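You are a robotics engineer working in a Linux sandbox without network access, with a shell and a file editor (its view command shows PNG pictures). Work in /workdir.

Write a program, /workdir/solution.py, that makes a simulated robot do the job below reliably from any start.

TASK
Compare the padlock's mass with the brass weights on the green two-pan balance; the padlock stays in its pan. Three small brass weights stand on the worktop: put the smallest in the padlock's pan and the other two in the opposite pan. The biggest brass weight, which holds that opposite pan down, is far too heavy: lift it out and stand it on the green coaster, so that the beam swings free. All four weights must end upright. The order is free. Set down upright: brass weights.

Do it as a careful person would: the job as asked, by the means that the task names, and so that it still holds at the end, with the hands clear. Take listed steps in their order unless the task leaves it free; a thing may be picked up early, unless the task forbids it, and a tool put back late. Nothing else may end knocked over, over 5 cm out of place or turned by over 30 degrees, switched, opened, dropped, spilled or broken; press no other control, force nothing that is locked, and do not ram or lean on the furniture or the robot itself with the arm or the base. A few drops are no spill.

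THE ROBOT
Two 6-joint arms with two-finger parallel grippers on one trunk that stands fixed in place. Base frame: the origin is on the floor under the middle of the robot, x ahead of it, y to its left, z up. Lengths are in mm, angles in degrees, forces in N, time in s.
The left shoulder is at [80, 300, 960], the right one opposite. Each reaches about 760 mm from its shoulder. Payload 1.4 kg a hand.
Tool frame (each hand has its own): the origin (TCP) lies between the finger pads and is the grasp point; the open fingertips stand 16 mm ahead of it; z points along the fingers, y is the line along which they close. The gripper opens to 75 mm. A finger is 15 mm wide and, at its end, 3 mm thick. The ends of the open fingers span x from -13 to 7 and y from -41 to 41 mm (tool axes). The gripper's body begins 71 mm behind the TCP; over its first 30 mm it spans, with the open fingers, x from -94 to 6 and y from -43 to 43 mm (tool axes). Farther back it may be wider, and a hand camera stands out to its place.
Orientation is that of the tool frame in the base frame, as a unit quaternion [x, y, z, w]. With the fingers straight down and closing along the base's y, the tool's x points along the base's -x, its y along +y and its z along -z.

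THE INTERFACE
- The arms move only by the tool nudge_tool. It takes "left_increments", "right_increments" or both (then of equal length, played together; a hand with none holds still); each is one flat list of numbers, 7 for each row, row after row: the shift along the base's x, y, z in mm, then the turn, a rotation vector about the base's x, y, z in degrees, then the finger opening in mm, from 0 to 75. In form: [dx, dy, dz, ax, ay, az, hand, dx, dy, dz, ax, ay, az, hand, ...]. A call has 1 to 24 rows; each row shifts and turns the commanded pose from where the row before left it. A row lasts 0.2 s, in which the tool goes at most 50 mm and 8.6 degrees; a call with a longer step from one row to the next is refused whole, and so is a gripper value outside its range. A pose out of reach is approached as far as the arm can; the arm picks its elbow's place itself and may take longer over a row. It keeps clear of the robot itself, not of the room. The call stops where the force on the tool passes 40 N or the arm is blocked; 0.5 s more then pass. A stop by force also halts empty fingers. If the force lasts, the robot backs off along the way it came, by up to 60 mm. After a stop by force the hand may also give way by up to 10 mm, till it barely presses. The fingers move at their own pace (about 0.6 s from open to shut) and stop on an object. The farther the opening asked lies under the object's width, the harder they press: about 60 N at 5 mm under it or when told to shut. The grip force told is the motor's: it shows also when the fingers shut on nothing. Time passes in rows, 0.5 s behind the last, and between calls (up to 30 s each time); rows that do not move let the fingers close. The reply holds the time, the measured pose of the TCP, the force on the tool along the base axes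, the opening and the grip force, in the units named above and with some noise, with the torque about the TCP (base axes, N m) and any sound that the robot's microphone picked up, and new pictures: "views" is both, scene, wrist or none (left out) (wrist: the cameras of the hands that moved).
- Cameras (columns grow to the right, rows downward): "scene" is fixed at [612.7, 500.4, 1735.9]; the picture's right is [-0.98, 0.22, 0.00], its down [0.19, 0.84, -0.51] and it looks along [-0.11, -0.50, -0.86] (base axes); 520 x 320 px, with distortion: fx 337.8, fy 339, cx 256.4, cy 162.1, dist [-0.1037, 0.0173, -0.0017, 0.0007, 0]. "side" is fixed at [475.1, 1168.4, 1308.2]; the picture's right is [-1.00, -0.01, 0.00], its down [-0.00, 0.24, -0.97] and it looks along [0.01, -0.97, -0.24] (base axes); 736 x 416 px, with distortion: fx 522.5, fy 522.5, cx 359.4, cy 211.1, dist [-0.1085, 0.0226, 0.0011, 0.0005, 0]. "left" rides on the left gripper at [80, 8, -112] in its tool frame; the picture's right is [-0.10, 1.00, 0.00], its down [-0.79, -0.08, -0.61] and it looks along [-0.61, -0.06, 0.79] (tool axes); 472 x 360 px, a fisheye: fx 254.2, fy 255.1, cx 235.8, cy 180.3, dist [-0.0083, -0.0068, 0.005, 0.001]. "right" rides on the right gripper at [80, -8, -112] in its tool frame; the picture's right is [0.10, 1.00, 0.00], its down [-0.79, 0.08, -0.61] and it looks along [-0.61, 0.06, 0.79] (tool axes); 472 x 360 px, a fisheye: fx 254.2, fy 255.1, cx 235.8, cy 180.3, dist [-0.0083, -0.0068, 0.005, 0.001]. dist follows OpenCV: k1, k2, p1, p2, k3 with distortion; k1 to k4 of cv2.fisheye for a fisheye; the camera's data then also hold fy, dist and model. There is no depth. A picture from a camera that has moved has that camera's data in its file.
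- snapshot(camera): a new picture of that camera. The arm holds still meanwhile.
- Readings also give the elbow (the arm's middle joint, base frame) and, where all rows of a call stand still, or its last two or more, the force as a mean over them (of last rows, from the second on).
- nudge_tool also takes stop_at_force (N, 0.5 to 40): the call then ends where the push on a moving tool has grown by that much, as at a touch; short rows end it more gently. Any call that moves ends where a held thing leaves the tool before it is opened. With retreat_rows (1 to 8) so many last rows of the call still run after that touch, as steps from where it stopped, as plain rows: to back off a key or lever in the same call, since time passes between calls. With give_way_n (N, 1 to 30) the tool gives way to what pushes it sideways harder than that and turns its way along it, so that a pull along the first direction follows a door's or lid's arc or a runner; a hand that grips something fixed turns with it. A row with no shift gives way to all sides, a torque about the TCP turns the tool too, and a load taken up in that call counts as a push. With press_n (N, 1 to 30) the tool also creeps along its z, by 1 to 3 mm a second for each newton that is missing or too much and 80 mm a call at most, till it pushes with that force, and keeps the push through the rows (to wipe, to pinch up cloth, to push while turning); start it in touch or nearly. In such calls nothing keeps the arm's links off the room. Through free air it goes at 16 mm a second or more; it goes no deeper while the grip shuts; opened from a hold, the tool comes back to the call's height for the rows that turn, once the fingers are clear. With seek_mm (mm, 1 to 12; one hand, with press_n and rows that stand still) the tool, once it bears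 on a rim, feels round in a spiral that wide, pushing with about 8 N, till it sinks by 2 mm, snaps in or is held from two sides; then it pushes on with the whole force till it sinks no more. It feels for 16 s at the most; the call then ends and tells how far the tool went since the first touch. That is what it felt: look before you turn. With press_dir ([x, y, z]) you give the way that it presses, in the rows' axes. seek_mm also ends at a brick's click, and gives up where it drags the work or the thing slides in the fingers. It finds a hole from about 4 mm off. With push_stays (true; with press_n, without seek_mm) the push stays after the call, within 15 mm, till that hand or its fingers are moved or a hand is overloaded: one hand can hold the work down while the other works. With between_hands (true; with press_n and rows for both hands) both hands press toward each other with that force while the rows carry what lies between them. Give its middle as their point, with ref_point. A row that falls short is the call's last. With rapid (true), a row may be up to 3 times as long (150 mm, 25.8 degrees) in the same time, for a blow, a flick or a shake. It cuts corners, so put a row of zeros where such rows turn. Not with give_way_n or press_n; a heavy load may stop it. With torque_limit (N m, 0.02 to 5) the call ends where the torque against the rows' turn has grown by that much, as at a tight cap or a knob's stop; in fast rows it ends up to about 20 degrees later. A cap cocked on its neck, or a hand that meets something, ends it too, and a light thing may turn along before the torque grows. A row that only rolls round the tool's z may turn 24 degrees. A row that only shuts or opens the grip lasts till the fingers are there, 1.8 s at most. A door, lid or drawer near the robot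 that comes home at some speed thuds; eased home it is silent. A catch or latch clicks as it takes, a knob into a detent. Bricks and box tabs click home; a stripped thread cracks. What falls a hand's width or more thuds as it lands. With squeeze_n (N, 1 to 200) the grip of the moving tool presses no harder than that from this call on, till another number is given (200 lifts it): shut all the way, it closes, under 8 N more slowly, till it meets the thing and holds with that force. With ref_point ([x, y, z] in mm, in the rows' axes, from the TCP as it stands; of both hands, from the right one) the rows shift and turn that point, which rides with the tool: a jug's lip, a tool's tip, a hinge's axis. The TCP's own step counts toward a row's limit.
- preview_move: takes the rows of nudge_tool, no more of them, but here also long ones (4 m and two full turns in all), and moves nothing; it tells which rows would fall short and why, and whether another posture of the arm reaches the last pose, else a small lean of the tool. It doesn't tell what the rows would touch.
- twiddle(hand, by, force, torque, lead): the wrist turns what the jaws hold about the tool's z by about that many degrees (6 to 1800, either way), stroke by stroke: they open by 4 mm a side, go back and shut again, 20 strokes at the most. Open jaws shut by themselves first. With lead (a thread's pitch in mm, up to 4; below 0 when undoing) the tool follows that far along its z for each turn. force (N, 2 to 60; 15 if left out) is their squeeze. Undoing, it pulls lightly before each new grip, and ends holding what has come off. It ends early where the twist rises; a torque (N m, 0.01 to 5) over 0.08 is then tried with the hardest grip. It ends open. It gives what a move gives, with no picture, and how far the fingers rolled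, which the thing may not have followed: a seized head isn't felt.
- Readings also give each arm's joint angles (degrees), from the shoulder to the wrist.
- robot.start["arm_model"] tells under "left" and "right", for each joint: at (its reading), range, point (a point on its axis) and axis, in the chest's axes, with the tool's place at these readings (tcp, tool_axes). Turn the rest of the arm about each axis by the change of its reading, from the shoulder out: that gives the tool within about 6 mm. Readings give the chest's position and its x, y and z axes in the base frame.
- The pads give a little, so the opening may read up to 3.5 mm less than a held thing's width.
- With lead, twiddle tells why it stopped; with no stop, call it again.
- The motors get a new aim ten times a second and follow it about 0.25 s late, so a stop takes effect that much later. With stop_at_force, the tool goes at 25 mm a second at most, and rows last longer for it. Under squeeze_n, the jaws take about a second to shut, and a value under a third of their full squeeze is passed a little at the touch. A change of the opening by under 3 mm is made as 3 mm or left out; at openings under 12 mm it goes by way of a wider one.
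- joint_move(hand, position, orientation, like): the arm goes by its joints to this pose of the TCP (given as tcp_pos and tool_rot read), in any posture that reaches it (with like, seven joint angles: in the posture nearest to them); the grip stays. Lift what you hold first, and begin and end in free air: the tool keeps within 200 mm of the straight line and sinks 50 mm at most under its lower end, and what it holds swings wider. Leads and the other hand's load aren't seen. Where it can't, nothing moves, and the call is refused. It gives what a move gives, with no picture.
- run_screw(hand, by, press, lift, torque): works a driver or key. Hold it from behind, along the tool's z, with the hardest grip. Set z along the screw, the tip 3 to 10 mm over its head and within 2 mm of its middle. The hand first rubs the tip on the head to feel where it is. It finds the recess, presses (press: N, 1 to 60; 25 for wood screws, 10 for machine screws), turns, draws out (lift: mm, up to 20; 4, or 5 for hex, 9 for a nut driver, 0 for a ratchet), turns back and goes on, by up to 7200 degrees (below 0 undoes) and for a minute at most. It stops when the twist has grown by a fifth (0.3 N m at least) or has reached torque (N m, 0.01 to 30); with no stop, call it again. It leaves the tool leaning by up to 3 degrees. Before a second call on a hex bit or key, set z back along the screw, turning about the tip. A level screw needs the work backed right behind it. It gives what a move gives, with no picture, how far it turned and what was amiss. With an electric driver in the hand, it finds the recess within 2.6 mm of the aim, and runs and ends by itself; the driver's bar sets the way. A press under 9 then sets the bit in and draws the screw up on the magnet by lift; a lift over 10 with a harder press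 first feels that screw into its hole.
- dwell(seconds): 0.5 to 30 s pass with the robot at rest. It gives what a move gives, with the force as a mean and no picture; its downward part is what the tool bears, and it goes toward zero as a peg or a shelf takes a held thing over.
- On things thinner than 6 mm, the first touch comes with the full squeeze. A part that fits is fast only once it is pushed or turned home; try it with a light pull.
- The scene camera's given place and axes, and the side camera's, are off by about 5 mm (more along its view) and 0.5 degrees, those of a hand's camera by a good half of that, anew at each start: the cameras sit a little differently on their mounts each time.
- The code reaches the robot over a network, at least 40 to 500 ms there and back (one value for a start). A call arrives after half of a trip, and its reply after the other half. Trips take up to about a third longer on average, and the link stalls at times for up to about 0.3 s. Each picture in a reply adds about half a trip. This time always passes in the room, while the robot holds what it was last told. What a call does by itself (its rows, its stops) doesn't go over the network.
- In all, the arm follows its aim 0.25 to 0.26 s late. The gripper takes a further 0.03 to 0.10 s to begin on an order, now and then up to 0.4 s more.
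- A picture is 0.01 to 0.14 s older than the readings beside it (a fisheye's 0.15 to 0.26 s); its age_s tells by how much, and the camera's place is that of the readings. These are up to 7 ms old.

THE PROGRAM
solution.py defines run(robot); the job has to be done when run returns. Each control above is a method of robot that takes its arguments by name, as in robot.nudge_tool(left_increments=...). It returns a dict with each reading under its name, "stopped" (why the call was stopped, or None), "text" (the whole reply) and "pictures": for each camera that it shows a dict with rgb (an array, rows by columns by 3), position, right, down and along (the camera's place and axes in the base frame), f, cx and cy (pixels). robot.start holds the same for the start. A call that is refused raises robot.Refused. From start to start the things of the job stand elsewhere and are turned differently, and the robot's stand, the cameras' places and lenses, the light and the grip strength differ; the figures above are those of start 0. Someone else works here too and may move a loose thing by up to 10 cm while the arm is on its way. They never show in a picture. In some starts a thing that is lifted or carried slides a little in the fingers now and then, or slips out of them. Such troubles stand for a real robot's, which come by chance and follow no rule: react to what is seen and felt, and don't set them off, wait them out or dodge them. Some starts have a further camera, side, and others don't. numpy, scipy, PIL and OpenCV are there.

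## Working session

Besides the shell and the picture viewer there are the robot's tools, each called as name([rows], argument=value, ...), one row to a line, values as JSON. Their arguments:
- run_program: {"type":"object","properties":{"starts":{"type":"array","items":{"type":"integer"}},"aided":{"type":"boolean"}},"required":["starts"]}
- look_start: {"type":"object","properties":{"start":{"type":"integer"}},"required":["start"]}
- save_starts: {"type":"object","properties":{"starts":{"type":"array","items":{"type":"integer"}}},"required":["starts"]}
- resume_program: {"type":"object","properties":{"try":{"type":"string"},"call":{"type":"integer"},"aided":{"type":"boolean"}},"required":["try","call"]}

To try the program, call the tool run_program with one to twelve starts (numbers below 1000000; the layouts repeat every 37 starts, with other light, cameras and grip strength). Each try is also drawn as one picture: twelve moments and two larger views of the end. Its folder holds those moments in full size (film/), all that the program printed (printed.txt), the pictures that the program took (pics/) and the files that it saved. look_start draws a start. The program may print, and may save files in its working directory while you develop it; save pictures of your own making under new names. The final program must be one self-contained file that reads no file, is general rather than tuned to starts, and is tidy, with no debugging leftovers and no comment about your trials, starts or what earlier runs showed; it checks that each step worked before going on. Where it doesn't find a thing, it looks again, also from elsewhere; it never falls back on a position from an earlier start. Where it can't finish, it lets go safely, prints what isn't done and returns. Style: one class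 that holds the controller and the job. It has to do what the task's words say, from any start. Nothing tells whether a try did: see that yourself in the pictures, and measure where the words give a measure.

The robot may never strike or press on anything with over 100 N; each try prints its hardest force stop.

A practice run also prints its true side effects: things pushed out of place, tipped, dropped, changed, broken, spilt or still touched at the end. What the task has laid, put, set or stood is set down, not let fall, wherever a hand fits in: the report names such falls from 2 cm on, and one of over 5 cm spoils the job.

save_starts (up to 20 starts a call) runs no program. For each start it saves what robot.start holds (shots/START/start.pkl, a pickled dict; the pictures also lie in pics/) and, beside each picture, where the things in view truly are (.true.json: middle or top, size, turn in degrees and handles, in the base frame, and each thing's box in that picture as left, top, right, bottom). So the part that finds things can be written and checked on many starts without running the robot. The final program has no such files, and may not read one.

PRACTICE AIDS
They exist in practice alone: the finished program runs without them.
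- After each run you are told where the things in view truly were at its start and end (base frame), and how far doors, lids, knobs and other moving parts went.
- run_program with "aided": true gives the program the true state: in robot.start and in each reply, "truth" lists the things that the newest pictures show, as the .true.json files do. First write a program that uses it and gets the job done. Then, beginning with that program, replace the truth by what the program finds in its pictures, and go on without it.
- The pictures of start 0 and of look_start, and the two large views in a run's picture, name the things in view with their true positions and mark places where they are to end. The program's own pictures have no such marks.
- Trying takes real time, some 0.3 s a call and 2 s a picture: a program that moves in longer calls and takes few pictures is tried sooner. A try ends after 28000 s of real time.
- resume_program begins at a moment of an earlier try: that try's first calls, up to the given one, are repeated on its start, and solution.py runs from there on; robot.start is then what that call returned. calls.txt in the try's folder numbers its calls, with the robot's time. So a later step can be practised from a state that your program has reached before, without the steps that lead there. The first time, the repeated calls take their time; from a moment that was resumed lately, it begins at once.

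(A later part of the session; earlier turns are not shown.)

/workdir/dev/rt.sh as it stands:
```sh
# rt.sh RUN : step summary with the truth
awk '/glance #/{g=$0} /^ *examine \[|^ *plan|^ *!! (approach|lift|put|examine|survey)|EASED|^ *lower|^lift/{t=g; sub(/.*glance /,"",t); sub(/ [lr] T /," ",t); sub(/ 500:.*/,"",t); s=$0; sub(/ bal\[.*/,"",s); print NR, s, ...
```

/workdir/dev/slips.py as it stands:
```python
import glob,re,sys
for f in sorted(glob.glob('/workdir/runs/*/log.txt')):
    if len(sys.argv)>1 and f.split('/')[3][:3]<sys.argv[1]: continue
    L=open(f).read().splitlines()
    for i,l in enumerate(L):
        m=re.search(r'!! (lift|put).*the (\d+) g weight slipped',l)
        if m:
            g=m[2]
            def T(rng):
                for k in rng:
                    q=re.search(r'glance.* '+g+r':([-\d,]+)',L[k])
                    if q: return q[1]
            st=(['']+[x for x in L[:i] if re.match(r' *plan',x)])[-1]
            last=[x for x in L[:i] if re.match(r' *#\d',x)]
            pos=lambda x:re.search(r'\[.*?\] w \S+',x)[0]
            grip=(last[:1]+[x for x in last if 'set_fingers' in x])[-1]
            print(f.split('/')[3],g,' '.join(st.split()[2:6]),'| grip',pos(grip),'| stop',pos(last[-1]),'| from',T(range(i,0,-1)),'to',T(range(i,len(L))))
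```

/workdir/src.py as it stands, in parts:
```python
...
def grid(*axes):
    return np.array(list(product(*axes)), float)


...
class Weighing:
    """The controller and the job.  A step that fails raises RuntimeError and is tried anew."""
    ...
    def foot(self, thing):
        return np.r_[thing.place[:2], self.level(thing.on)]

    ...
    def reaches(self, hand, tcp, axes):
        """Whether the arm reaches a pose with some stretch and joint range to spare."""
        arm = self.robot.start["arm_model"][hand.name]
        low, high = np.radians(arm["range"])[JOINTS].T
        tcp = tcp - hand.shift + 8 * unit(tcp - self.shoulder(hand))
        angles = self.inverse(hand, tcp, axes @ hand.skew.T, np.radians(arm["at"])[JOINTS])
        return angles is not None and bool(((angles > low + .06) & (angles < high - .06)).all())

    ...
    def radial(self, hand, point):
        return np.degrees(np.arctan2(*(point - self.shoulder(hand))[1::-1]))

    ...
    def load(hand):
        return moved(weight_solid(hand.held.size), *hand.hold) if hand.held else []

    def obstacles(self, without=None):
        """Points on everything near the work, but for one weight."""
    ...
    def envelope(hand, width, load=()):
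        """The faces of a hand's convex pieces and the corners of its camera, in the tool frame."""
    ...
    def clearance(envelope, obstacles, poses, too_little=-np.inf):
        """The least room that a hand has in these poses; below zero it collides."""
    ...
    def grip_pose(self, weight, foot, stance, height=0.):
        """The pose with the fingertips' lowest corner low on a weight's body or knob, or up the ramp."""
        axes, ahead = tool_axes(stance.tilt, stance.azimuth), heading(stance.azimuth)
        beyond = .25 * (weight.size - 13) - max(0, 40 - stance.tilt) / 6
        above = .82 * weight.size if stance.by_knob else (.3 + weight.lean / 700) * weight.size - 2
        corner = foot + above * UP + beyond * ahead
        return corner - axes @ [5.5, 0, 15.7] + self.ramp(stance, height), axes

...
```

```bash
cd /workdir && python dev/slips.py 030; for s in 68 53 96 172; do echo == $s; awk '/^lift right 500/{p=1} p{print} /slipped/{if(p) exit}' runs/031_start$s/log.txt | cut -c1-170 | head -24; done
```

```text
031_start172 500 right t72 az5 sl0.5 | grip [700.5 -108.5 1000.5] w 44.2 | stop [676. -111.5 1142.8] w 0.0 | from 700,-99,980,0 to 679,-107,980,0
031_start53 500 right t64 az1 sl0.5 | grip [699.6 -149.7 1003.3] w 44.2 | stop [659.3 -150.3 1135.7] w 0.0 | from 700,-149,980,0 to 668,-153,980,0
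031_start68 500 right t64 az1 sl0.5 | grip [705.2 -151.2 1004.1] w 44.3 | stop [718. -148.3 1070.3] w 0.0 | from 700,-149,980,0 to 704,-148,980,0
031_start96 500 left t48 az-42 sl0.5 | grip [528.4 -132.8 926. ] w 43.7 | stop [538.1 -142.1 1024.3] w 4.2 | from 530,-119,900,0 to 540,-112,900,0
031_start96 500 left t56 az-33 sl0.5 | grip [542.6 -182.4 925.1] w 44.1 | stop [540.1  47.3 1032.6] w 0.0 | from 533,-174,945,1 to -118,816,0,91
== 68
lift right 500
 #25 48s set_fingers r 2 [705.2 -151.2 1004.1] w 44.3 f [-0. 0. 0.] 
 move [705.2 -151.2 1045.9]
  #26 52s glide r 21 [718. -148.3 1070.3] w 0.0 f [-1. -0. -0.] stopped in row 12 (right hand): the held thing left the tool; the commanded pose is now the measured one 
  !! move RuntimeError('the 500 g weight slipped out')
== 53
lift right 500
 #31 57s set_fingers r 2 [699.6 -149.7 1003.3] w 44.2 f [3. 0. 1.] 
 move [699.6 -149.7 1045.3]
  #32 62s glide r 21 [699. -150.9 1048.8] w 44.2 f [-5. -2. -6.] 
 #33 65s glide r 17 [659.3 -150.3 1135.7] w 0.0 f [1. -1. 0.] stopped in row 8 (right hand): the held thing left the tool; the commanded pose is now the measured one 
 !! lift RuntimeError('the 500 g weight slipped out')
== 96
lift right 500
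 #25 46s set_fingers r 2 [702.3 -107.5 1002.4] w 44.1 f [-1. 0. 1.] 
 move [702.3 -107.5 1044.3]
  #26 51s glide r 21 [702.7 -107.7 1045. ] w 44.1 f [-6. -1. -6.] 
 #27 55s glide r 18 [551. -144.6 1075.7] w 43.7 f [6. 3. -2.] 
put right worktop
 glance #28 r T 20:605,72,900,0 100:690,-229,900,0 50:599,-22,900,0 500:548,-139,1052,1
 look #28 r True 0.6/6 sh[0.3 -9.8 -6.7] sk[1.  1.7 -2.5] sw-16.0
 measure_hold [0.77] [19.1 0. 11.6] up63.9
 choose_setting t64 az20 sl0.5 m9.8 [532. -125.]
 move [525.4 -127.5 1002.3]
  #29 59s glide r 8 [524.6 -127.1 1003.6] w 43.7 f [0. 2. -2.] 
 glance #30 r T 20:605,72,900,0 100:690,-229,900,0 50:599,-22,900,0 500:525,-118,979,1
 look #30 r True 0.45/1 sh[1.5 -7.7 -8.6] sk[0.8 1.6 -2. ] sw-16.0
 measure_hold [0.69] [18.9 0.1 11.8] up64.0
 scan_worktop [0.87, 0.89, 0.78, 0.85] 500:hand[706. -107.5] 20:worktop[604.5 62.6] 100:worktop[691. -235.7] 50:worktop[599.8 -30.1] c[567.2 239.3]
 choose_setting t64 az20 sl0.5 m9.8 [532. -125.]
 move [527.7 -126.7 960.3]
  #31 62s glide r 7 [527.1 -126.9 963. ] w 43.7 f [-0. 0. -2.] 
 glance #32 r T 20:605,72,900,0 100:690,-229,900,0 50:599,-22,900,0 500:527,-121,941,0
 measure_hold [0.55] [18.9 0.2 11.8] up64.0
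 move [529.9 -126.  933.2]
  #33 65s glide r 7 [529.3 -126.  933.2] w 43.7 f [1. 2. -1.] 
 lower [529.9 -126.  922.2]
== 172
lift right 500
 #26 53s set_fingers r 2 [700.5 -108.5 1000.5] w 44.2 f [-2. -1. 1.] 
 move [700.5 -108.5 1042.3]
  #27 58s glide r 21 [700.3 -108.9 1036.3] w 44.0 f [3. 3. -6.] 
 #28 61s glide r 19 [676. -111.5 1142.8] w 0.0 f [1. -0. 0.] stopped in row 8 (right hand): the held thing left the tool; the commanded pose is now the measured one 
 !! lift RuntimeError('the 500 g weight slipped out')
```

```bash
cd /workdir && cat > dev/ff.py <<'EOF'
import pickle,sys,glob,numpy as np
for d in sorted(sum([glob.glob('/workdir/runs/'+a) for a in sys.argv[1:]],[])):
    try: _,_,S=pickle.load(open(d+'/sends.pkl','rb'))
    except Exception as e: continue
    out=[];cur=None
    for n,h,steps,r,held,b,lag,fn in S:
        if held:
            if cur is None or cur[0]!=(held,h): cur=[(held,h),[],[]]; out.append(cur)
            cur[1].append(r[h+'_finger_force']); cur[2].append(r[h+'_width'])
        else: cur=None
    print(d.split('/')[-1],' | '.join(f"{k[0]}{k[1][0]} F{np.median(f):.0f} w{w[0]:.1f}>{min(w):.1f}" for k,f,w in out))
EOF
python dev/ff.py '02[34]*' '03*' | cut -c1-220; for r in 023_start68 024_start68 024_start96 023_start96 019_start53 024_start172; do echo $r; awk '/^lift/{print} /measure_hold/{printf "%s;", $0} ' runs/$r/log.txt | sed 's/ *measure_hold//g' | cut -c1-200 | head -3; echo; done
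```

```text
023_start135 500r F51 w44.2>44.2 | 20l F51 w13.6>13.6 | 100r F51 w25.1>25.1 | 100l F51 w25.1>25.1 | 50r F51 w18.9>18.9 | 100l F51 w24.6>24.6 | 100l F51 w24.8>24.6 | 100l F51 w25.1>24.8 | 100r F51 w25.1>25.1
023_start147 500r F53 w44.2>44.2 | 20l F53 w13.4>13.4 | 100r F53 w25.3>25.3 | 50r F53 w18.9>18.9
023_start68 500r F56 w44.3>44.3 | 500l F56 w43.9>43.9 | 500l F56 w43.6>43.0 | 20l F56 w13.7>13.7 | 100r F56 w24.8>24.8 | 50r F56 w19.3>19.3
023_start71 500r F58 w44.0>44.0 | 500l F58 w43.6>43.6 | 20l F58 w13.6>13.6 | 100r F58 w24.8>24.8 | 50r F58 w19.2>19.2
023_start87 500r F57 w44.2>44.2 | 500l F57 w43.0>43.0 | 20l F57 w13.6>13.6 | 100r F57 w24.8>24.8 | 50r F57 w19.3>19.3
023_start92 500r F51 w44.1>44.1 | 500l F51 w43.1>43.1 | 20l F51 w13.7>13.7 | 100r F51 w25.1>24.9 | 50r F51 w19.4>19.4
023_start93 500r F60 w43.8>43.8 | 500l F60 w43.0>43.0 | 20l F60 w13.6>13.6 | 100r F60 w25.0>25.0 | 50r F60 w19.2>19.2
023_start96 500r F55 w44.5>43.7 | 500l F57 w44.1>44.1 | 20l F57 w13.7>13.7 | 100r F57 w24.7>24.3 | 50r F58 w19.0>19.0 | 50r F57 w19.8>19.8
024_start135 500r F49 w44.2>43.0 | 20l F51 w13.6>13.6 | 100r F51 w24.6>24.6 | 50r F51 w19.1>19.1
024_start172 500r F49 w44.2>43.8 | 20l F51 w13.6>13.6 | 100r F51 w24.6>24.6 | 50r F51 w19.4>19.4
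024_start59 500r F57 w44.2>44.2 | 500l F57 w43.2>43.2 | 20l F57 w13.5>13.5 | 100r F57 w24.5>24.5 | 50r F57 w19.0>19.0
024_start68 500r F56 w44.3>44.3 | 500l F56 w43.9>43.9 | 20l F56 w13.7>13.7 | 100r F56 w24.8>24.7 | 50r F56 w19.3>19.3
024_start70 500r F50 w44.2>44.0 | 20l F50 w13.6>13.6 | 100r F50 w24.8>24.8 | 50r F50 w19.0>19.0 | 50r F50 w19.2>19.1
024_start96 500r F56 w44.1>44.1 | 500l F57 w42.9>42.9 | 20l F57 w13.7>13.7 | 100r F57 w24.3>24.3 | 50r F57 w19.0>19.0
030_start135 500r F46 w44.2>44.2 | 20l F14 w14.0>14.0 | 100r F20 w25.1>25.1 | 50r F15 w19.3>19.1
031_start172 500r F46 w44.0>44.0 | 500r F44 w43.3>42.9 | 20l F13 w14.1>14.1 | 100r F18 w24.9>24.9 | 50r F21 w11.2>11.2 | 50r F14 w19.6>19.4
031_start53 500r F45 w44.2>44.2 | 500r F44 w43.7>43.7 | 20l F15 w14.2>13.9 | 100r F17 w25.4>25.4 | 50r F14 w19.7>19.7
031_start68 500r F44 w44.5>44.3 | 20l F15 w13.9>13.9 | 100r F17 w25.4>25.2 | 50r F14 w19.6>19.6
031_start70 500r F50 w44.2>44.2 | 500l F50 w43.6>43.6 | 20l F14 w14.3>14.3 | 100r F18 w25.2>25.0 | 50r F14 w19.7>19.7
031_start96 500r F43 w44.1>43.7 | 500l F44 w43.7>43.7 | 500l F44 w44.1>44.1
023_start68
lift right 500
 [0.54] [15.4 0.1 14.8] up62.7; [0.51] [15.7 0.2 14.6] up62.6; [0.5] [15.6 0.2 14.6] up62.8;lift left 500
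lift left 500

024_start68
lift right 500
 [0.79] [19.1 0.2 13.4] up63.8; [0.67] [19.  0.2 13.5] up63.5; [0.68] [19.  0.2 13.5] up63.5;lift left 500
 [0.69] [19.3 -0.2 20.9] up40.2; [0.74] [19. -0.4 21.6] up39.8; [0.75] [19. -0.4 21.4] up39.5;lift left 20

024_start96
lift right 500
 [0.73] [18.9 0.1 12.3] up67.5; [0.69] [19.  0.2 12. ] up67.7; [0.73] [19.4 0.3 11.5] up67.7;lift left 500
 [0.74] [20.8 -0.3 14.5] up59.8; [0.77] [23.4 -0.2 16.5] up57.4; [0.82] [23.5 -0.2 16.5] up57.6;lift left 20

023_start96
lift right 500
 [0.76] [19.9 0.1 9.8] up71.3; [0.67] [19.9 -0.1 9.7] up71.2; [0.68] [19.8 -0.1 9.7] up71.6;lift left 500
 [0.74] [16.3 -0.3 20.4] up39.5; [0.74] [16.6 -0.4 20. ] up39.9; [0.74] [16.1 -0.5 20.6] up38.9;lift left 20

019_start53
 [0.76] [23.5 0.3 14.5] up64.9; [0.69] [25.9 0.2 16.5] up62.5; [0.74] [30.  0. 18.1] up61.6; [0.67] [8.9 -0.4 17. ] up52.1; [0.86] [8.7 -0.3 17.3] up51.9; [0.79] [8.9 -0.4 17.1] up51.9; [0.82] [13.  0

024_start172
lift right 500
 [0.78] [20.3 0.1 12.8] up71.4; [0.66] [20.4 0.2 12.7] up71.4; [0.73] [20.4 0.2 12.7] up71.5;lift left 20
 [0.75] [9.3 -0.1 16.2] up51.4; [0.77] [8.8 -0.1 16.5] up53.1; [0.68] [10.1 -0.1 16.2] up50.4;lift right 100
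```

```bash
cd /workdir && sh dev/rt.sh 031_start172 | cut -c1-200; grep -n "bal\[" runs/031_start172/log.txt | sed 's/.*bal/bal/' | uniq; awk '/^plan 50 /{n++} n==1' runs/031_start172/log.txt | cut -c1-170 | head -50
```

```text
31 plan 500 right t72 az5 sl0.5 m9.5 coaster | #12 20:534,121,900,0 100:527,-108,900,0 50:661,-170,900,0
57 lift right 500 | #25 20:534,121,900,0 100:527,-108,900,0 50:661,-170,900,0
62 !! lift ('the 500 g weight slipped out') | #25 20:534,121,900,0 100:527,-108,900,0 50:661,-170,900,0
92 plan 500 right t68 az17 sl0.5 m11.3 coaster | #40 20:534,121,900,0 100:527,-108,900,0 50:661,-170,900,0
112 lift right 500 | #49 20:534,121,900,0 100:527,-108,900,0 50:661,-170,900,0
135 lower [545.1 242.9 941.7] | #58 20:534,121,900,0 100:527,-108,900,0 50:661,-170,900,0
148 plan 20 left t52 az-21 sl0.5 m11.8 left pan | #68 20:534,121,900,0 100:527,-108,900,0 50:661,-170,900,0
163 !! approach ('the 20 g weight is not where it was') | #74 20:530,38,900,0 100:527,-108,900,0 50:661,-170,900,0
177 plan 20 left t44 az-29 sl0.5 m11.8 left pan | #79 20:530,38,900,0 100:527,-108,900,0 50:661,-170,900,0
198 lift left 20 | #88 20:530,38,900,0 100:527,-108,900,0 50:661,-170,900,0
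224 lower [655.8 103.6 1001.9] | #96 20:616,132,1014,4 100:527,-108,900,0 50:661,-170,900,0
238 plan 100 right t56 az22 sl0.5 m11.8 right pan | #108 20:656,105,980,0 100:527,-108,900,0 50:661,-170,900,0
261 lift right 100 | #118 20:656,105,980,0 100:527,-108,900,0 50:661,-170,900,0
289 lower [689.9 -127.8 1035.7] | #128 20:656,105,980,0 100:673,-126,1049,4 50:661,-170,900,0
302 plan 50 right t56 az52 sl0.5K m2.6 right pan | #138 20:656,105,980,0 100:694,-120,1012,0 50:661,-170,900,0
343 lift right 50 | #160 20:656,105,981,0 100:694,-119,1011,0 50:661,-170,900,0
345 !! lift ('the right arm was stopped in row 2 (right hand): the held thing left the tool; the commanded pose is now the measured one') | #160 20:656,105,981,0 100:694,-119,1011,0 50:661,-170,900,0
348 plan 50 right t56 az52 sl0.5K m-0.1 right pan | #160 20:656,105,981,0 100:694,-119,1011,0 50:661,-170,900,0
378 lift right 50 | #177 20:656,106,981,0 100:695,-119,1011,0 50:660,-170,900,0
380 !! lift ('the right arm was stopped in row 1 (right hand): the held thing left the tool; the commanded pose is now the measured one') | #177 20:656,106,981,0 100:695,-119,1011,0 50:660,-170,900,0
383 plan 50 right t56 az52 sl0.5K m1.5 right pan | #177 20:656,106,981,0 100:695,-119,1011,0 50:660,-170,900,0
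413 lift right 50 | #194 20:656,106,980,0 100:696,-119,1012,0 50:662,-174,900,0
415 !! lift ('the right arm was stopped in row 2 (right hand): the held thing left the tool; the commanded pose is now the measured one') | #194 20:656,106,980,0 100:696,-119,1012,0 50:662,-174,900,0
418 plan 50 right t56 az52 sl0.5K m1.9 right pan | #194 20:656,106,980,0 100:696,-119,1012,0 50:662,-174,900,0
454 lift right 50 | #216 20:656,106,984,0 100:696,-119,1008,0 50:661,-178,900,0
457 !! lift ("the fingers didn't close on the 50 g weight") | #216 20:656,106,984,0 100:696,-119,1008,0 50:661,-178,900,0
474 plan 50 right t52 az51 sl0.5K m5.1 right pan | #225 20:657,106,980,0 100:696,-118,1012,0 50:658,-175,900,0
516 EASED [5.9 18.7 -5. ] | #245 20:657,107,985,0 100:696,-119,1007,0 50:658,-175,900,0
519 lift right 50 | #250 20:657,107,986,0 100:697,-118,1006,0 50:658,-175,900,0
521 !! lift ('the right arm was stopped in row 2 (right hand): the held thing left the tool; the commanded pose is now the measured one') | #250 20:657,107,986,0 100:697,-118,1006,0 50:658,-175,900,0
524 plan 50 right t56 az52 sl0.5K m2.6 right pan | #250 20:657,107,986,0 100:697,-118,1006,0 50:658,-175,900,0
552 EASED [8.9 17.4 4.2] | #262 20:657,108,991,0 100:700,-118,1001,0 50:657,-178,900,0
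562 lift right 50 | #273 20:658,107,980,0 100:704,-116,1012,0 50:657,-178,900,0
587 !! put ("a pose is out of the right arm's reach") | #282 20:658,107,980,0 100:704,-116,1012,0 50:614,-115,1050,4
608 lower [528. -2.5 931.4] | #288 20:658,107,980,0 100:704,-116,1012,0 50:531,8,938,1
621 plan 50 right t56 az32 sl0.5 m11.8 right pan | #298 20:658,107,980,0 100:704,-116,1012,0 50:535,8,900,0
647 lift right 50 | #310 20:658,107,980,0 100:704,-116,1012,0 50:535,8,900,0
672 lower [652.9 -114. 1030.8] | #319 20:658,107,980,0 100:704,-116,1012,0 50:621,-121,1050,1
bal[686.5 -5.6 -0.  15.8]
bal[686.5 -5.6 -0.  15.7]
bal[686.5 -5.6 -0. -16. ]
bal[686.5 -5.6 -0. -15.8]
bal[686.5 -5.6 -0. -15.7]
bal[686.5 -5.6 -0. -15.9]
bal[686.5 -5.6 -0. -14.9]
plan 50 right t56 az52 sl0.5K m2.6 right pan bal[686.5 -5.6 -0. -15.9]
approach right 50
 #139 305s set_fingers r 2 [674.1 -133.7 1083.9] w 43.8 f [1. -1. -1.] 
 move [517. -176.2 1083.9]
  #140 308s glide r 11 [515.1 -175.1 1089.8] w 43.8 f [3. 0. 2.] 
 move [631.6 -213.7 1010.5]
  #141 311s glide r 12 [631.6 -214.4 1011.9] w 43.8 f [-5. 1. -2.] 
 glance #142 r T 20:656,105,980,0 100:694,-120,1012,0 50:661,-170,900,0 500:550,254,905,0
 look #142 r True 0.37/1 sh[-0.1 -7.8 -4.2] sk[1.3 0.9 -0.1] sw-15.9
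 scan_worktop [0.76, 0.78] 500:coaster[556.5 231.3] 20:left pan[661.7 100.2] 100:right pan[701.1 -125.5] 50:worktop[662.4 -180.9] c[551.2 246.1]
 track True [0.73] 50 [664. -178.8] shz-2.7
 move [647.2 -199.8 968.5]
  #143 315s glide r 8 [646.4 -199.8 968.8] w 43.8 f [-1. -0. 2.] 
 glance #144 r T 20:656,105,980,0 100:694,-120,1012,0 50:661,-170,900,0 500:550,254,905,0
 track True [0.62] 50 [662.4 -175.6] shz-2.9
 move [653.1 -187.3 944.5]
  #145 318s glide r 5 [653.1 -188.5 942. ] w 43.8 f [-7. -0. -0.] 
 glance #146 r T 20:656,105,980,0 100:694,-120,1012,0 50:661,-170,900,0 500:550,254,905,0
 track True [0.6] 50 [662.3 -175. ] shz-3.1
 move [656.7 -182.  932.5]
  #147 321s glide r 5 [657.2 -180.8 936.2] w 43.8 f [-2. 0. 1.] 
 glance #148 r T 20:656,105,980,0 100:694,-120,1012,0 50:661,-170,900,0 500:550,254,905,0
 track True [0.65] 50 [662.3 -174.7] shz-3.2
 trim [657.3 -180.9 930.5]
  #149 323s trim r 3 [657.8 -181.9 930.7] w 43.8 f [-0. 0. 2.] 
 glance #150 r T 20:656,105,980,0 100:694,-120,1012,0 50:661,-170,900,0 500:550,254,905,0
 track True [0.63] 50 [663.7 -172.7] shz-2.7
 trim [658.7 -178.9 930.5]
  #151 326s trim r 3 [657.7 -181.  930.7] w 43.8 f [-1. -2. 2.] 
  #152 327s trim r 3 [657.7 -180.8 930.5] w 43.8 f [-0. -2. 1.] 
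  #153 329s trim r 3 [657.7 -180.8 930.1] w 43.8 f [-7. -3. 1.] 
  #154 330s trim r 3 [657.7 -181.2 927.4] w 43.8 f [-3. -3. 1.] 
 glance #155 r T 20:656,106,984,0 100:694,-120,1008,0 50:661,-170,900,0 500:550,254,905,0
 track True [0.65] 50 [663.5 -171.7] shz-2.9
 trim [658.5 -178.  930.5]
  #156 333s trim r 3 [658.5 -180.2 928.3] w 43.8 f [-9. -4. 0.] 
  #157 334s trim r 3 [659.4 -179.4 932.1] w 43.8 f [-5. -4. -0.] 
  #158 336s trim r 3 [659.5 -179.1 932. ] w 43.8 f [-4. -5. 2.] 
  #159 337s trim r 3 [659.5 -179.1 931.7] w 43.8 f [-4. -5. 1.] 
 glance #160 r T 20:656,105,981,0 100:694,-119,1011,0 50:661,-170,900,0 500:550,254,905,0
 track True [0.66] 50 [663.8 -170.2] shz-2.8
lift right 50
 #161 342s set_fingers r 2 [662.4 -172.8 934. ] w 0.0 f [0. -1. 0.] stopped in row 2 (right hand): the held thing left the tool; the commanded pose is now the measured on
 !! lift RuntimeError('the right arm was stopped in row 2 (right hand): the held thing left the tool; the commanded pose is now the measured one')
move [640.5 -200.2 1004. ]
 #162 346s glide r 12 [642.3 -200.5 1004.9] w 0.0 f [-0. 0. -3.] 
```

```bash
cd /workdir && cat dev/lk.py; python dev/lk.py 031_start172 3 1.2 None 142 146 148 155 160 177
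```

```text
"""lk.py RUN cols scale crop call... : montage of looks with the noted models drawn"""
import sys,glob,pickle,numpy as np,cv2
sys.path.insert(0,'/workdir');sys.path.insert(0,'/workdir/dev');from src import *;from mont import mont
np.set_printoptions(precision=1,suppress=True,linewidth=170)
def load(run):
    return pickle.load(open(glob.glob(f'/workdir/runs/{run}/log.pkl')[-1],'rb'))
def state(D,n):
    import copy
    start,L=D;_,name,rep,vs=[l for l in L if l[0]==n][0]
    j=Weighing.__new__(Weighing);vars(j).update(copy.deepcopy(vs));j.robot=Record(start=start);j.reading=rep;j.send=lambda *a,**k:None
    return j,[h for h in j.hands if h.name==name][0]
def pic(j,v,sols,S,box=None):
    im=cv2.resize(np.clip(v.rgb[:,:,::-1],0,255).astype(np.uint8),None,fx=S,fy=S,interpolation=cv2.INTER_CUBIC)
    for sol in sols:
        for p in j.trace(v,[sol],j.outline(v,[sol],3))[1]: cv2.circle(im,tuple(((p+.5)*S).astype(int)),1,(0,255,0),-1)
    im=im[::-1,::-1]
    if box: im=im[int(box[1]*S):int(box[3]*S),int(box[0]*S):int(box[2]*S)]
    return im.copy()
if __name__=='__main__':
    D=load(sys.argv[1]);S=float(sys.argv[3]);box=eval(sys.argv[4]);ims=[]
    for n in map(int,sys.argv[5:]):
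        j,h=state(D,n);v=j.look(h,False)
        sols=j.balance_solids(j.balance)+[moved(weight_solid(w.size),j.foot(w)) for w in j.weights if w.on not in(None,'hand')]
        if h.held: sols.append(moved(j.load(h),v.origin,v.axes))
        im=pic(j,v,sols,S,box);cv2.putText(im,str(n),(5,18),0,.6,(0,255,255),1);ims.append(im)
    cv2.imwrite('/workdir/dev/m.png',mont(ims,int(sys.argv[2])))
```

View /workdir/dev/m.png

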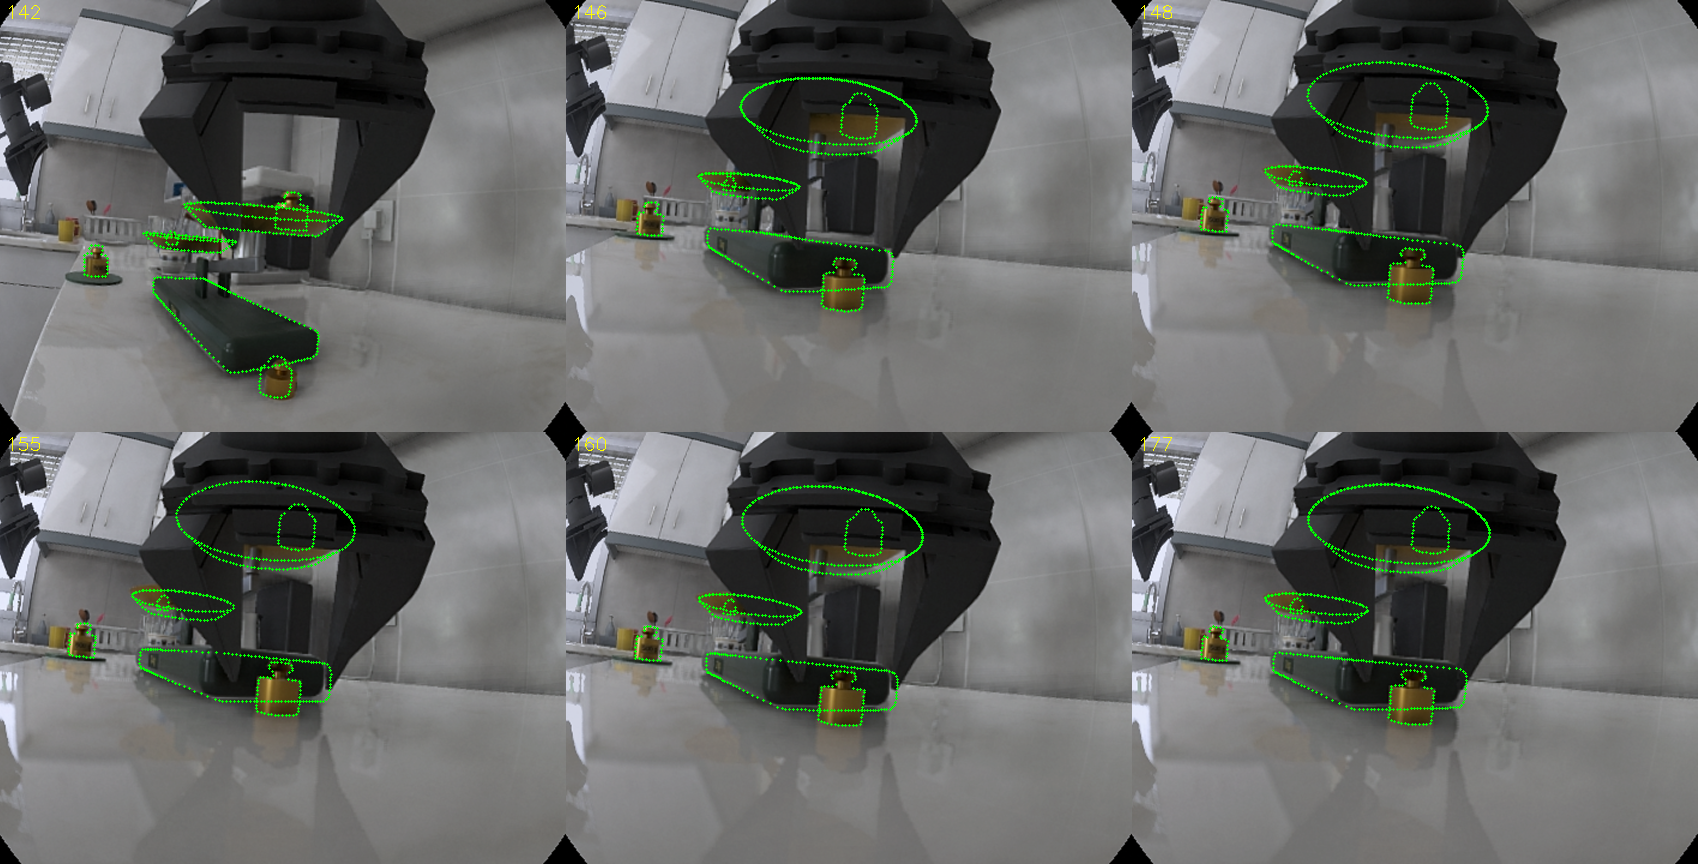

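```bash
cd /workdir && cat dev/off7.py | head -40; for r in 023_start135 024_start135 024_start172 030_start135; do echo $r; grep -E "^plan 50 |!! (approach|lift)|EASED" runs/$r/log.txt | cut -c1-120; awk '/^approach right 50$/{p=1} /^lift right 50$/{p=0} p&&/glance/' runs/$r/log.txt | sed 's/.* T //; s/ 500:.*//' | uniq; done
```

```text
import sys,pickle,json,glob,time,numpy as np
sys.path.insert(0,'.');from src import *
np.set_printoptions(precision=0,suppress=True,linewidth=170)
r=Record(start=pickle.load(open(f'shots/24/start.pkl','rb')));j=Weighing(r)
j.balance=np.r_[680,0,0,-16.];j.coaster=np.array([544,248.])
w=j.weights[3];w.on='worktop';w.place=np.array([661,-170.]);h=j.hands[1];foot=j.foot(w)
ob=j.obstacles(w);env=j.envelope(h,w.size+22);rad=j.radial(h,foot)
for knob in (False,True):
  for tilt in (48,52,56,60):
    o=f'{knob} t{tilt}: '
    for aside in (12,25,40,48,55,62,70):
        st=Record(tilt=tilt,azimuth=rad+aside,slope=.5,by_knob=knob)
        ramp=[j.grip_pose(w,foot,st,x) for x in (0,10,22,38,58,80)]
        tcp,axes=ramp[0];cam=(env.camera@axes.T+tcp)[:,2].min()-900
        e2=Record(**{**vars(env),'camera':env.camera*0})
        o+=f'{aside}:{j.clearance(e2,ob,[(t+0*UP,a) for t,a in ramp]):.0f}{"" if j.reaches(h,*ramp[0]) else "x"}{"" if j.reaches(h,*ramp[-1]) else "X"} '
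    print(o,'cam',round(cam))
for tilt in (44,48,52,56,60):
    print(tilt,max(d for d in range(600,800,4) if j.reaches(h,np.array([80+d,-300,920.]),tool_axes(tilt,0))))
023_start135
 !! approach RuntimeError('the 100 g weight is not where it was')
 !! lift RuntimeError('the 100 g weight slipped out')
plan 50 right t52 az53 sl0.5 m1.1 right pan bal[681.7  3.5 -0. -15.6]
  EASED [2.4  4.9 -18.9]
 !! approach RuntimeError("the right hand doesn't get where it is sent")
plan 50 right t52 az52 sl0.5 m1.6 right pan bal[681.7  3.5 -0. -15.6]
  EASED [5.6 14.9 -11. ]
  EASED [1.4 18.3 -7.6]
  EASED [-3.  18.4 -11.1]
  EASED [-5.1  9.3 -18. ]
 !! approach RuntimeError("the fingers don't get round the 50 g weight")
plan 50 right t52 az53 sl0.5 m-0.9 right pan bal[681.7  3.5 -0. -15.6]
  EASED [4.8 12.8 -16.9]
  EASED [3.8 15.5 -11.8]
  EASED [0.5 17.8 -10.7]
  EASED [-2.4 17. -15.8]
 !! approach RuntimeError("the fingers don't get round the 50 g weight")
plan 50 right t52 az53 sl0.5 m-3.0 right pan bal[681.7  3.5 -0. -15.6]
  EASED [0.8  3.1 -18.8]
 !! approach RuntimeError("the right hand doesn't get where it is sent")
 !! approach RuntimeError('the 100 g weight is not where it was')
 !! approach RuntimeError('the 100 g weight is not where it was')
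 !! approach RuntimeError('the 100 g weight is not where it was')
 !! approach RuntimeError('the 100 g weight is not where it was')
plan 50 right t52 az53 sl0.5 m1.6 right pan bal[681.7  3.5 -0. -15.7]
  EASED [4.6 12.7 -15.7]
  EASED [-3.7 18.5 -2.8]
20:658,106,980,0 100:558,385,894,90 50:661,-170,900,0
20:658,108,994,0 100:558,385,894,90 50:661,-170,900,0
20:658,108,996,0 100:558,385,894,90 50:661,-170,900,0
20:659,108,988,0 100:558,385,894,90 50:661,-170,900,0
20:659,107,980,0 100:558,385,894,90 50:661,-170,900,0
20:659,108,985,0 100:558,385,894,90 50:661,-170,900,0
20:659,108,988,0 100:558,385,894,90 50:661,-170,900,0
20:659,108,984,0 100:558,385,894,90 50:661,-170,900,0
20:659,108,986,0 100:558,385,894,90 50:661,-170,900,0
20:659,107,980,0 100:558,385,894,90 50:661,-170,900,0
20:659,109,986,0 100:558,385,894,90 50:661,-170,900,0
20:659,108,980,0 100:558,385,894,90 50:661,-170,900,0
20:659,109,984,0 100:558,385,894,90 50:661,-170,900,0
024_start135
plan 50 right t52 az52 sl0.5 m1.6 right pan bal[684.7 -5.1 -0. -15.7]
  EASED [5.8 19.1 -0.5]
 !! lift RuntimeError('the 50 g weight slipped out')
20:658,106,980,0 100:695,-119,1012,0 50:661,-170,900,0
20:658,108,992,0 100:695,-120,1000,0 50:661,-170,900,0
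20:659,108,997,0 100:697,-119,995,0 50:661,-170,900,0
20:659,108,992,0 100:697,-119,1000,0 50:661,-170,900,0
024_start172
plan 50 right t52 az52 sl0.5 m1.6 right pan bal[686.2 -5.8 -0. -15.9]
  EASED [6.3 18.8 -8.5]
  EASED [-0.1 19.8 -1.8]
 !! approach RuntimeError("the fingers don't get round the 50 g weight")
plan 50 right t52 az52 sl0.5 m-3.3 right pan bal[686.2 -5.8 -0. -15.9]
  EASED [10.4 14.4 -7.6]
 !! approach RuntimeError("the fingers don't get round the 50 g weight")
plan 50 right t52 az52 sl0.5 m-1.0 right pan bal[686.2 -5.8 -0. -15.9]
  EASED [7.8 20. -7.9]
  EASED [-0.6 20.4 -2.4]
 !! approach RuntimeError("the fingers don't get round the 50 g weight")
plan 50 right t52 az52 sl0.5 m-0.2 right pan bal[686.2 -5.8 -0. -15.9]
  EASED [5.6 19.3 -8.6]
  EASED [0.7 19.7 -2.7]
 !! approach RuntimeError("the fingers don't get round the 50 g weight")
plan 50 right t52 az52 sl0.5 m1.4 right pan bal[686.2 -5.8 -0. -15.9]
  EASED [8.8 20.8 0.1]
20:661,105,980,0 100:695,-121,1012,0 50:661,-170,900,0
20:661,106,994,0 100:696,-122,998,0 50:661,-170,900,0
20:661,107,996,0 100:698,-121,996,0 50:661,-170,900,0
20:661,107,995,0 100:698,-121,997,0 50:661,-170,900,0
20:661,106,980,0 100:698,-120,1012,0 50:661,-170,900,0
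20:661,107,989,0 100:698,-121,1003,0 50:661,-170,900,0
20:661,107,996,0 100:698,-121,996,0 50:661,-170,900,0
20:662,107,994,0 100:698,-121,998,0 50:661,-170,900,0
20:662,106,980,0 100:698,-120,1012,0 50:661,-170,900,0
20:662,107,996,0 100:699,-121,996,0 50:661,-170,900,0
20:662,107,997,0 100:700,-120,995,0 50:661,-170,900,0
20:662,107,994,0 100:700,-120,998,0 50:661,-170,900,0
20:662,106,980,0 100:700,-119,1012,0 50:661,-170,900,0
20:662,107,983,0 100:700,-119,1009,0 50:661,-170,900,0
20:662,108,992,0 100:703,-119,1000,0 50:661,-170,900,0
20:662,108,993,0 100:703,-119,999,0 50:661,-170,900,0
20:663,107,980,0 100:703,-118,1012,0 50:661,-170,900,0
20:663,108,995,0 100:704,-119,997,0 50:661,-170,900,0
20:664,109,1001,0 100:711,-117,991,0 50:661,-170,900,0
20:664,109,992,0 100:711,-117,1000,0 50:661,-170,900,0
030_start135
plan 50 right t56 az52 sl0.5K m2.6 right pan bal[684.7 -4.8 -0. -16. ]
20:659,106,980,0 100:685,-122,1012,0 50:661,-170,900,0
20:659,106,981,0 100:685,-122,1011,0 50:661,-170,900,0
```

```bash
cd /workdir && cat > dev/off9.py <<'EOF'
import sys,pickle,json,glob,time,numpy as np
sys.path.insert(0,'.');import src;from src import *
np.set_printoptions(precision=0,suppress=True,linewidth=170)
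r=Record(start=pickle.load(open(f'shots/24/start.pkl','rb')));j=Weighing(r)
j.coaster=np.array([544,248.])
w=j.weights[3];w.on='worktop';w.place=np.array([661,-170.]);h=j.hands[1];foot=j.foot(w)
round_=src.HAND_BODY
for name,body in (('round',round_),('box',grid([-94,6],[-43,43],[-71,-170]))):
 src.HAND_BODY=body
 for swing in (-16,16):
  j.balance=np.r_[680,0,0,swing*1.]
  ob=j.obstacles(w);env=j.envelope(h,w.size+22);rad=j.radial(h,foot)
  for knob in (False,True):
   for tilt in (52,56,60):
    o=f'{name} pan {"up" if swing<0 else "down"} knob={knob} t{tilt}: '
    for aside in (0,12,25,40,48,55,62):
        st=Record(tilt=tilt,azimuth=rad+aside,slope=.5,by_knob=knob)
        ramp=[j.grip_pose(w,foot,st,x) for x in (0,10,22,38,58,80)]
        tcp,axes=ramp[0];cam=(env.camera@axes.T+tcp)[:,2].min()-900
        e2=Record(**{**vars(env),'camera':env.camera*0})
        o+=f'{aside}:{j.clearance(e2,ob,ramp):.0f}{"" if j.reaches(h,*ramp[0]) else "x"}{"" if j.reaches(h,*ramp[-1]) else "X"} '
    print(o,'cam',round(cam))
EOF
python dev/off9.py; ls runs/031_start172/film | head -20
```

```text
round pan up knob=False t52: 0:-6 12:-4 25:-4 40:1 48:4X 55:7xX 62:9xX  cam 8
round pan up knob=False t56: 0:-4 12:-3 25:2 40:7 48:11X 55:13xX 62:14xX  cam -3
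round pan up knob=False t60: 0:-3 12:3 25:9 40:8 48:12 55:13X 62:13xX  cam -14
round pan up knob=True t52: 0:-5 12:-5 25:-4 40:-1 48:3xX 55:5xX 62:7xX  cam 21
round pan up knob=True t56: 0:-4 12:-3 25:0 40:7 48:9X 55:11xX 62:11xX  cam 10
round pan up knob=True t60: 0:-4 12:-1 25:6 40:7 48:10 55:13xX 62:12xX  cam -1
round pan down knob=False t52: 0:-5 12:-5 25:-4 40:-3 48:0X 55:3xX 62:4xX  cam 8
round pan down knob=False t56: 0:-4 12:-3 25:-4 40:3 48:6X 55:8xX 62:11xX  cam -3
round pan down knob=False t60: 0:-4 12:-2 25:2 40:8 48:12 55:13X 62:13xX  cam -14
round pan down knob=True t52: 0:-5 12:-5 25:-4 40:-2 48:-1xX 55:2xX 62:4xX  cam 21
round pan down knob=True t56: 0:-4 12:-3 25:-2 40:1 48:4X 55:6xX 62:8xX  cam 10
round pan down knob=True t60: 0:-4 12:-2 25:-1 40:6 48:9 55:11xX 62:12xX  cam -1
box pan up knob=False t52: 0:-9 12:-4 25:-4 40:1 48:4X 55:7xX 62:9xX  cam 8
box pan up knob=False t56: 0:-5 12:-3 25:2 40:7 48:11X 55:13xX 62:14xX  cam -3
box pan up knob=False t60: 0:-3 12:3 25:9 40:8 48:12 55:13X 62:13xX  cam -14
box pan up knob=True t52: 0:-5 12:-5 25:-4 40:-1 48:3xX 55:5xX 62:7xX  cam 21
box pan up knob=True t56: 0:-4 12:-3 25:0 40:7 48:9X 55:11xX 62:11xX  cam 10
box pan up knob=True t60: 0:-4 12:-1 25:6 40:7 48:10 55:13xX 62:12xX  cam -1
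box pan down knob=False t52: 0:-5 12:-5 25:-4 40:-3 48:0X 55:3xX 62:4xX  cam 8
box pan down knob=False t56: 0:-4 12:-3 25:-4 40:3 48:6X 55:8xX 62:11xX  cam -3
box pan down knob=False t60: 0:-4 12:-2 25:2 40:8 48:12 55:13X 62:13xX  cam -14
box pan down knob=True t52: 0:-5 12:-5 25:-4 40:-2 48:-1xX 55:2xX 62:4xX  cam 21
box pan down knob=True t56: 0:-4 12:-3 25:-2 40:1 48:4X 55:6xX 62:8xX  cam 10
box pan down knob=True t60: 0:-4 12:-2 25:-1 40:6 48:9 55:11xX 62:12xX  cam -1
00_0s.png
01_24s.png
02_58s.png
03_87s.png
04_111s.png
05_160s.png
06_204s.png
07_289s.png
08_358s.png
09_445s.png
10_611s.png
11_671s.png
```

```bash
cd /workdir && sh dev/rt.sh 031_start96 | head -12 | cut -c1-200; awk '/^examine 500/{n++} n==1' runs/031_start96/log.txt | cut -c1-170 | head -16
```

```text
31 plan 500 right t64 az5 sl0.5 m9.9 worktop | #12 20:605,72,900,0 100:690,-229,900,0 50:599,-22,900,0
56 lift right 500 | #24 20:605,72,900,0 100:690,-229,900,0 50:599,-22,900,0
79 lower [529.9 -126. 922.2] | #32 20:605,72,900,0 100:690,-229,900,0 50:599,-22,900,0
92 plan 500 left t48 az-42 sl0.5 m11.8 coaster | #42 20:605,72,900,0 100:690,-229,900,0 50:599,-22,900,0
114 lift left 500 | #52 20:605,72,900,0 100:690,-229,900,0 50:599,-22,900,0
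119 !! lift ('the 500 g weight slipped out') | #52 20:605,72,900,0 100:690,-229,900,0 50:599,-22,900,0
145 !! examine ("it isn't clear how the 500 g weight has landed") | #66 20:605,72,900,0 100:690,-229,900,0 50:599,-22,900,0
171 examine [0.41, 0.5] [545. -187.5] lean0 b0 | #77 20:605,72,900,0 100:690,-229,900,0 50:599,-22,900,0
172 plan 500 left t56 az-33 sl0.5 m11.1 coaster | #77 20:605,72,900,0 100:690,-229,900,0 50:599,-22,900,0
195 lift left 500 | #87 20:605,72,900,0 100:690,-229,900,0 50:599,-22,900,0
207 !! put ('the 500 g weight slipped out') | #91 20:605,72,900,0 100:690,-229,900,0 50:599,-22,900,0
279 !! survey ('not found: 500 g weight') | #121 20:605,72,900,0 100:690,-229,900,0 50:599,-22,900,0
examine 500
 move [370. 350. 1050.]
  #61 121s glide l 12 [370.8 348.2 1052. ] w 0.0 f [2. 0. 2.] 
 #62 122s set_fingers r 2 [371.2 -348.8 1051.5] w 74.9 f [-0. 1. 0.] 
 move [517. -128.9 980. ]
  #63 126s glide r 16 [514.8 -128.2 980.2] w 74.9 f [-2. -2. -1.] 
 glance #64 r T 20:605,72,900,0 100:690,-229,900,0 50:599,-22,900,0 500:540,-178,900,0
 look #64 r True 0.52/1 sh[3.9 -10.7 -1. ] sk[1.2 1.2 -2.6] sw-15.6
 move [517. -128.9 1010. ]
  #65 131s glide r 17 [517.6 -128.2 1011. ] w 74.9 f [-6. -0. -3.] 
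 glance #66 r T 20:605,72,900,0 100:690,-229,900,0 50:599,-22,900,0 500:540,-178,900,0
 look #66 r True 0.49/1 sh[1.8 -10.7 -6.1] sk[0.4 1. -2. ] sw-15.6
 !! examine RuntimeError("it isn't clear how the 500 g weight has landed")
survey 500
 move [370. -350. 1050.]
  #67 136s glide r 17 [370.4 -349.9 1049.3] w 74.9 f [2. -0. 0.] 
```

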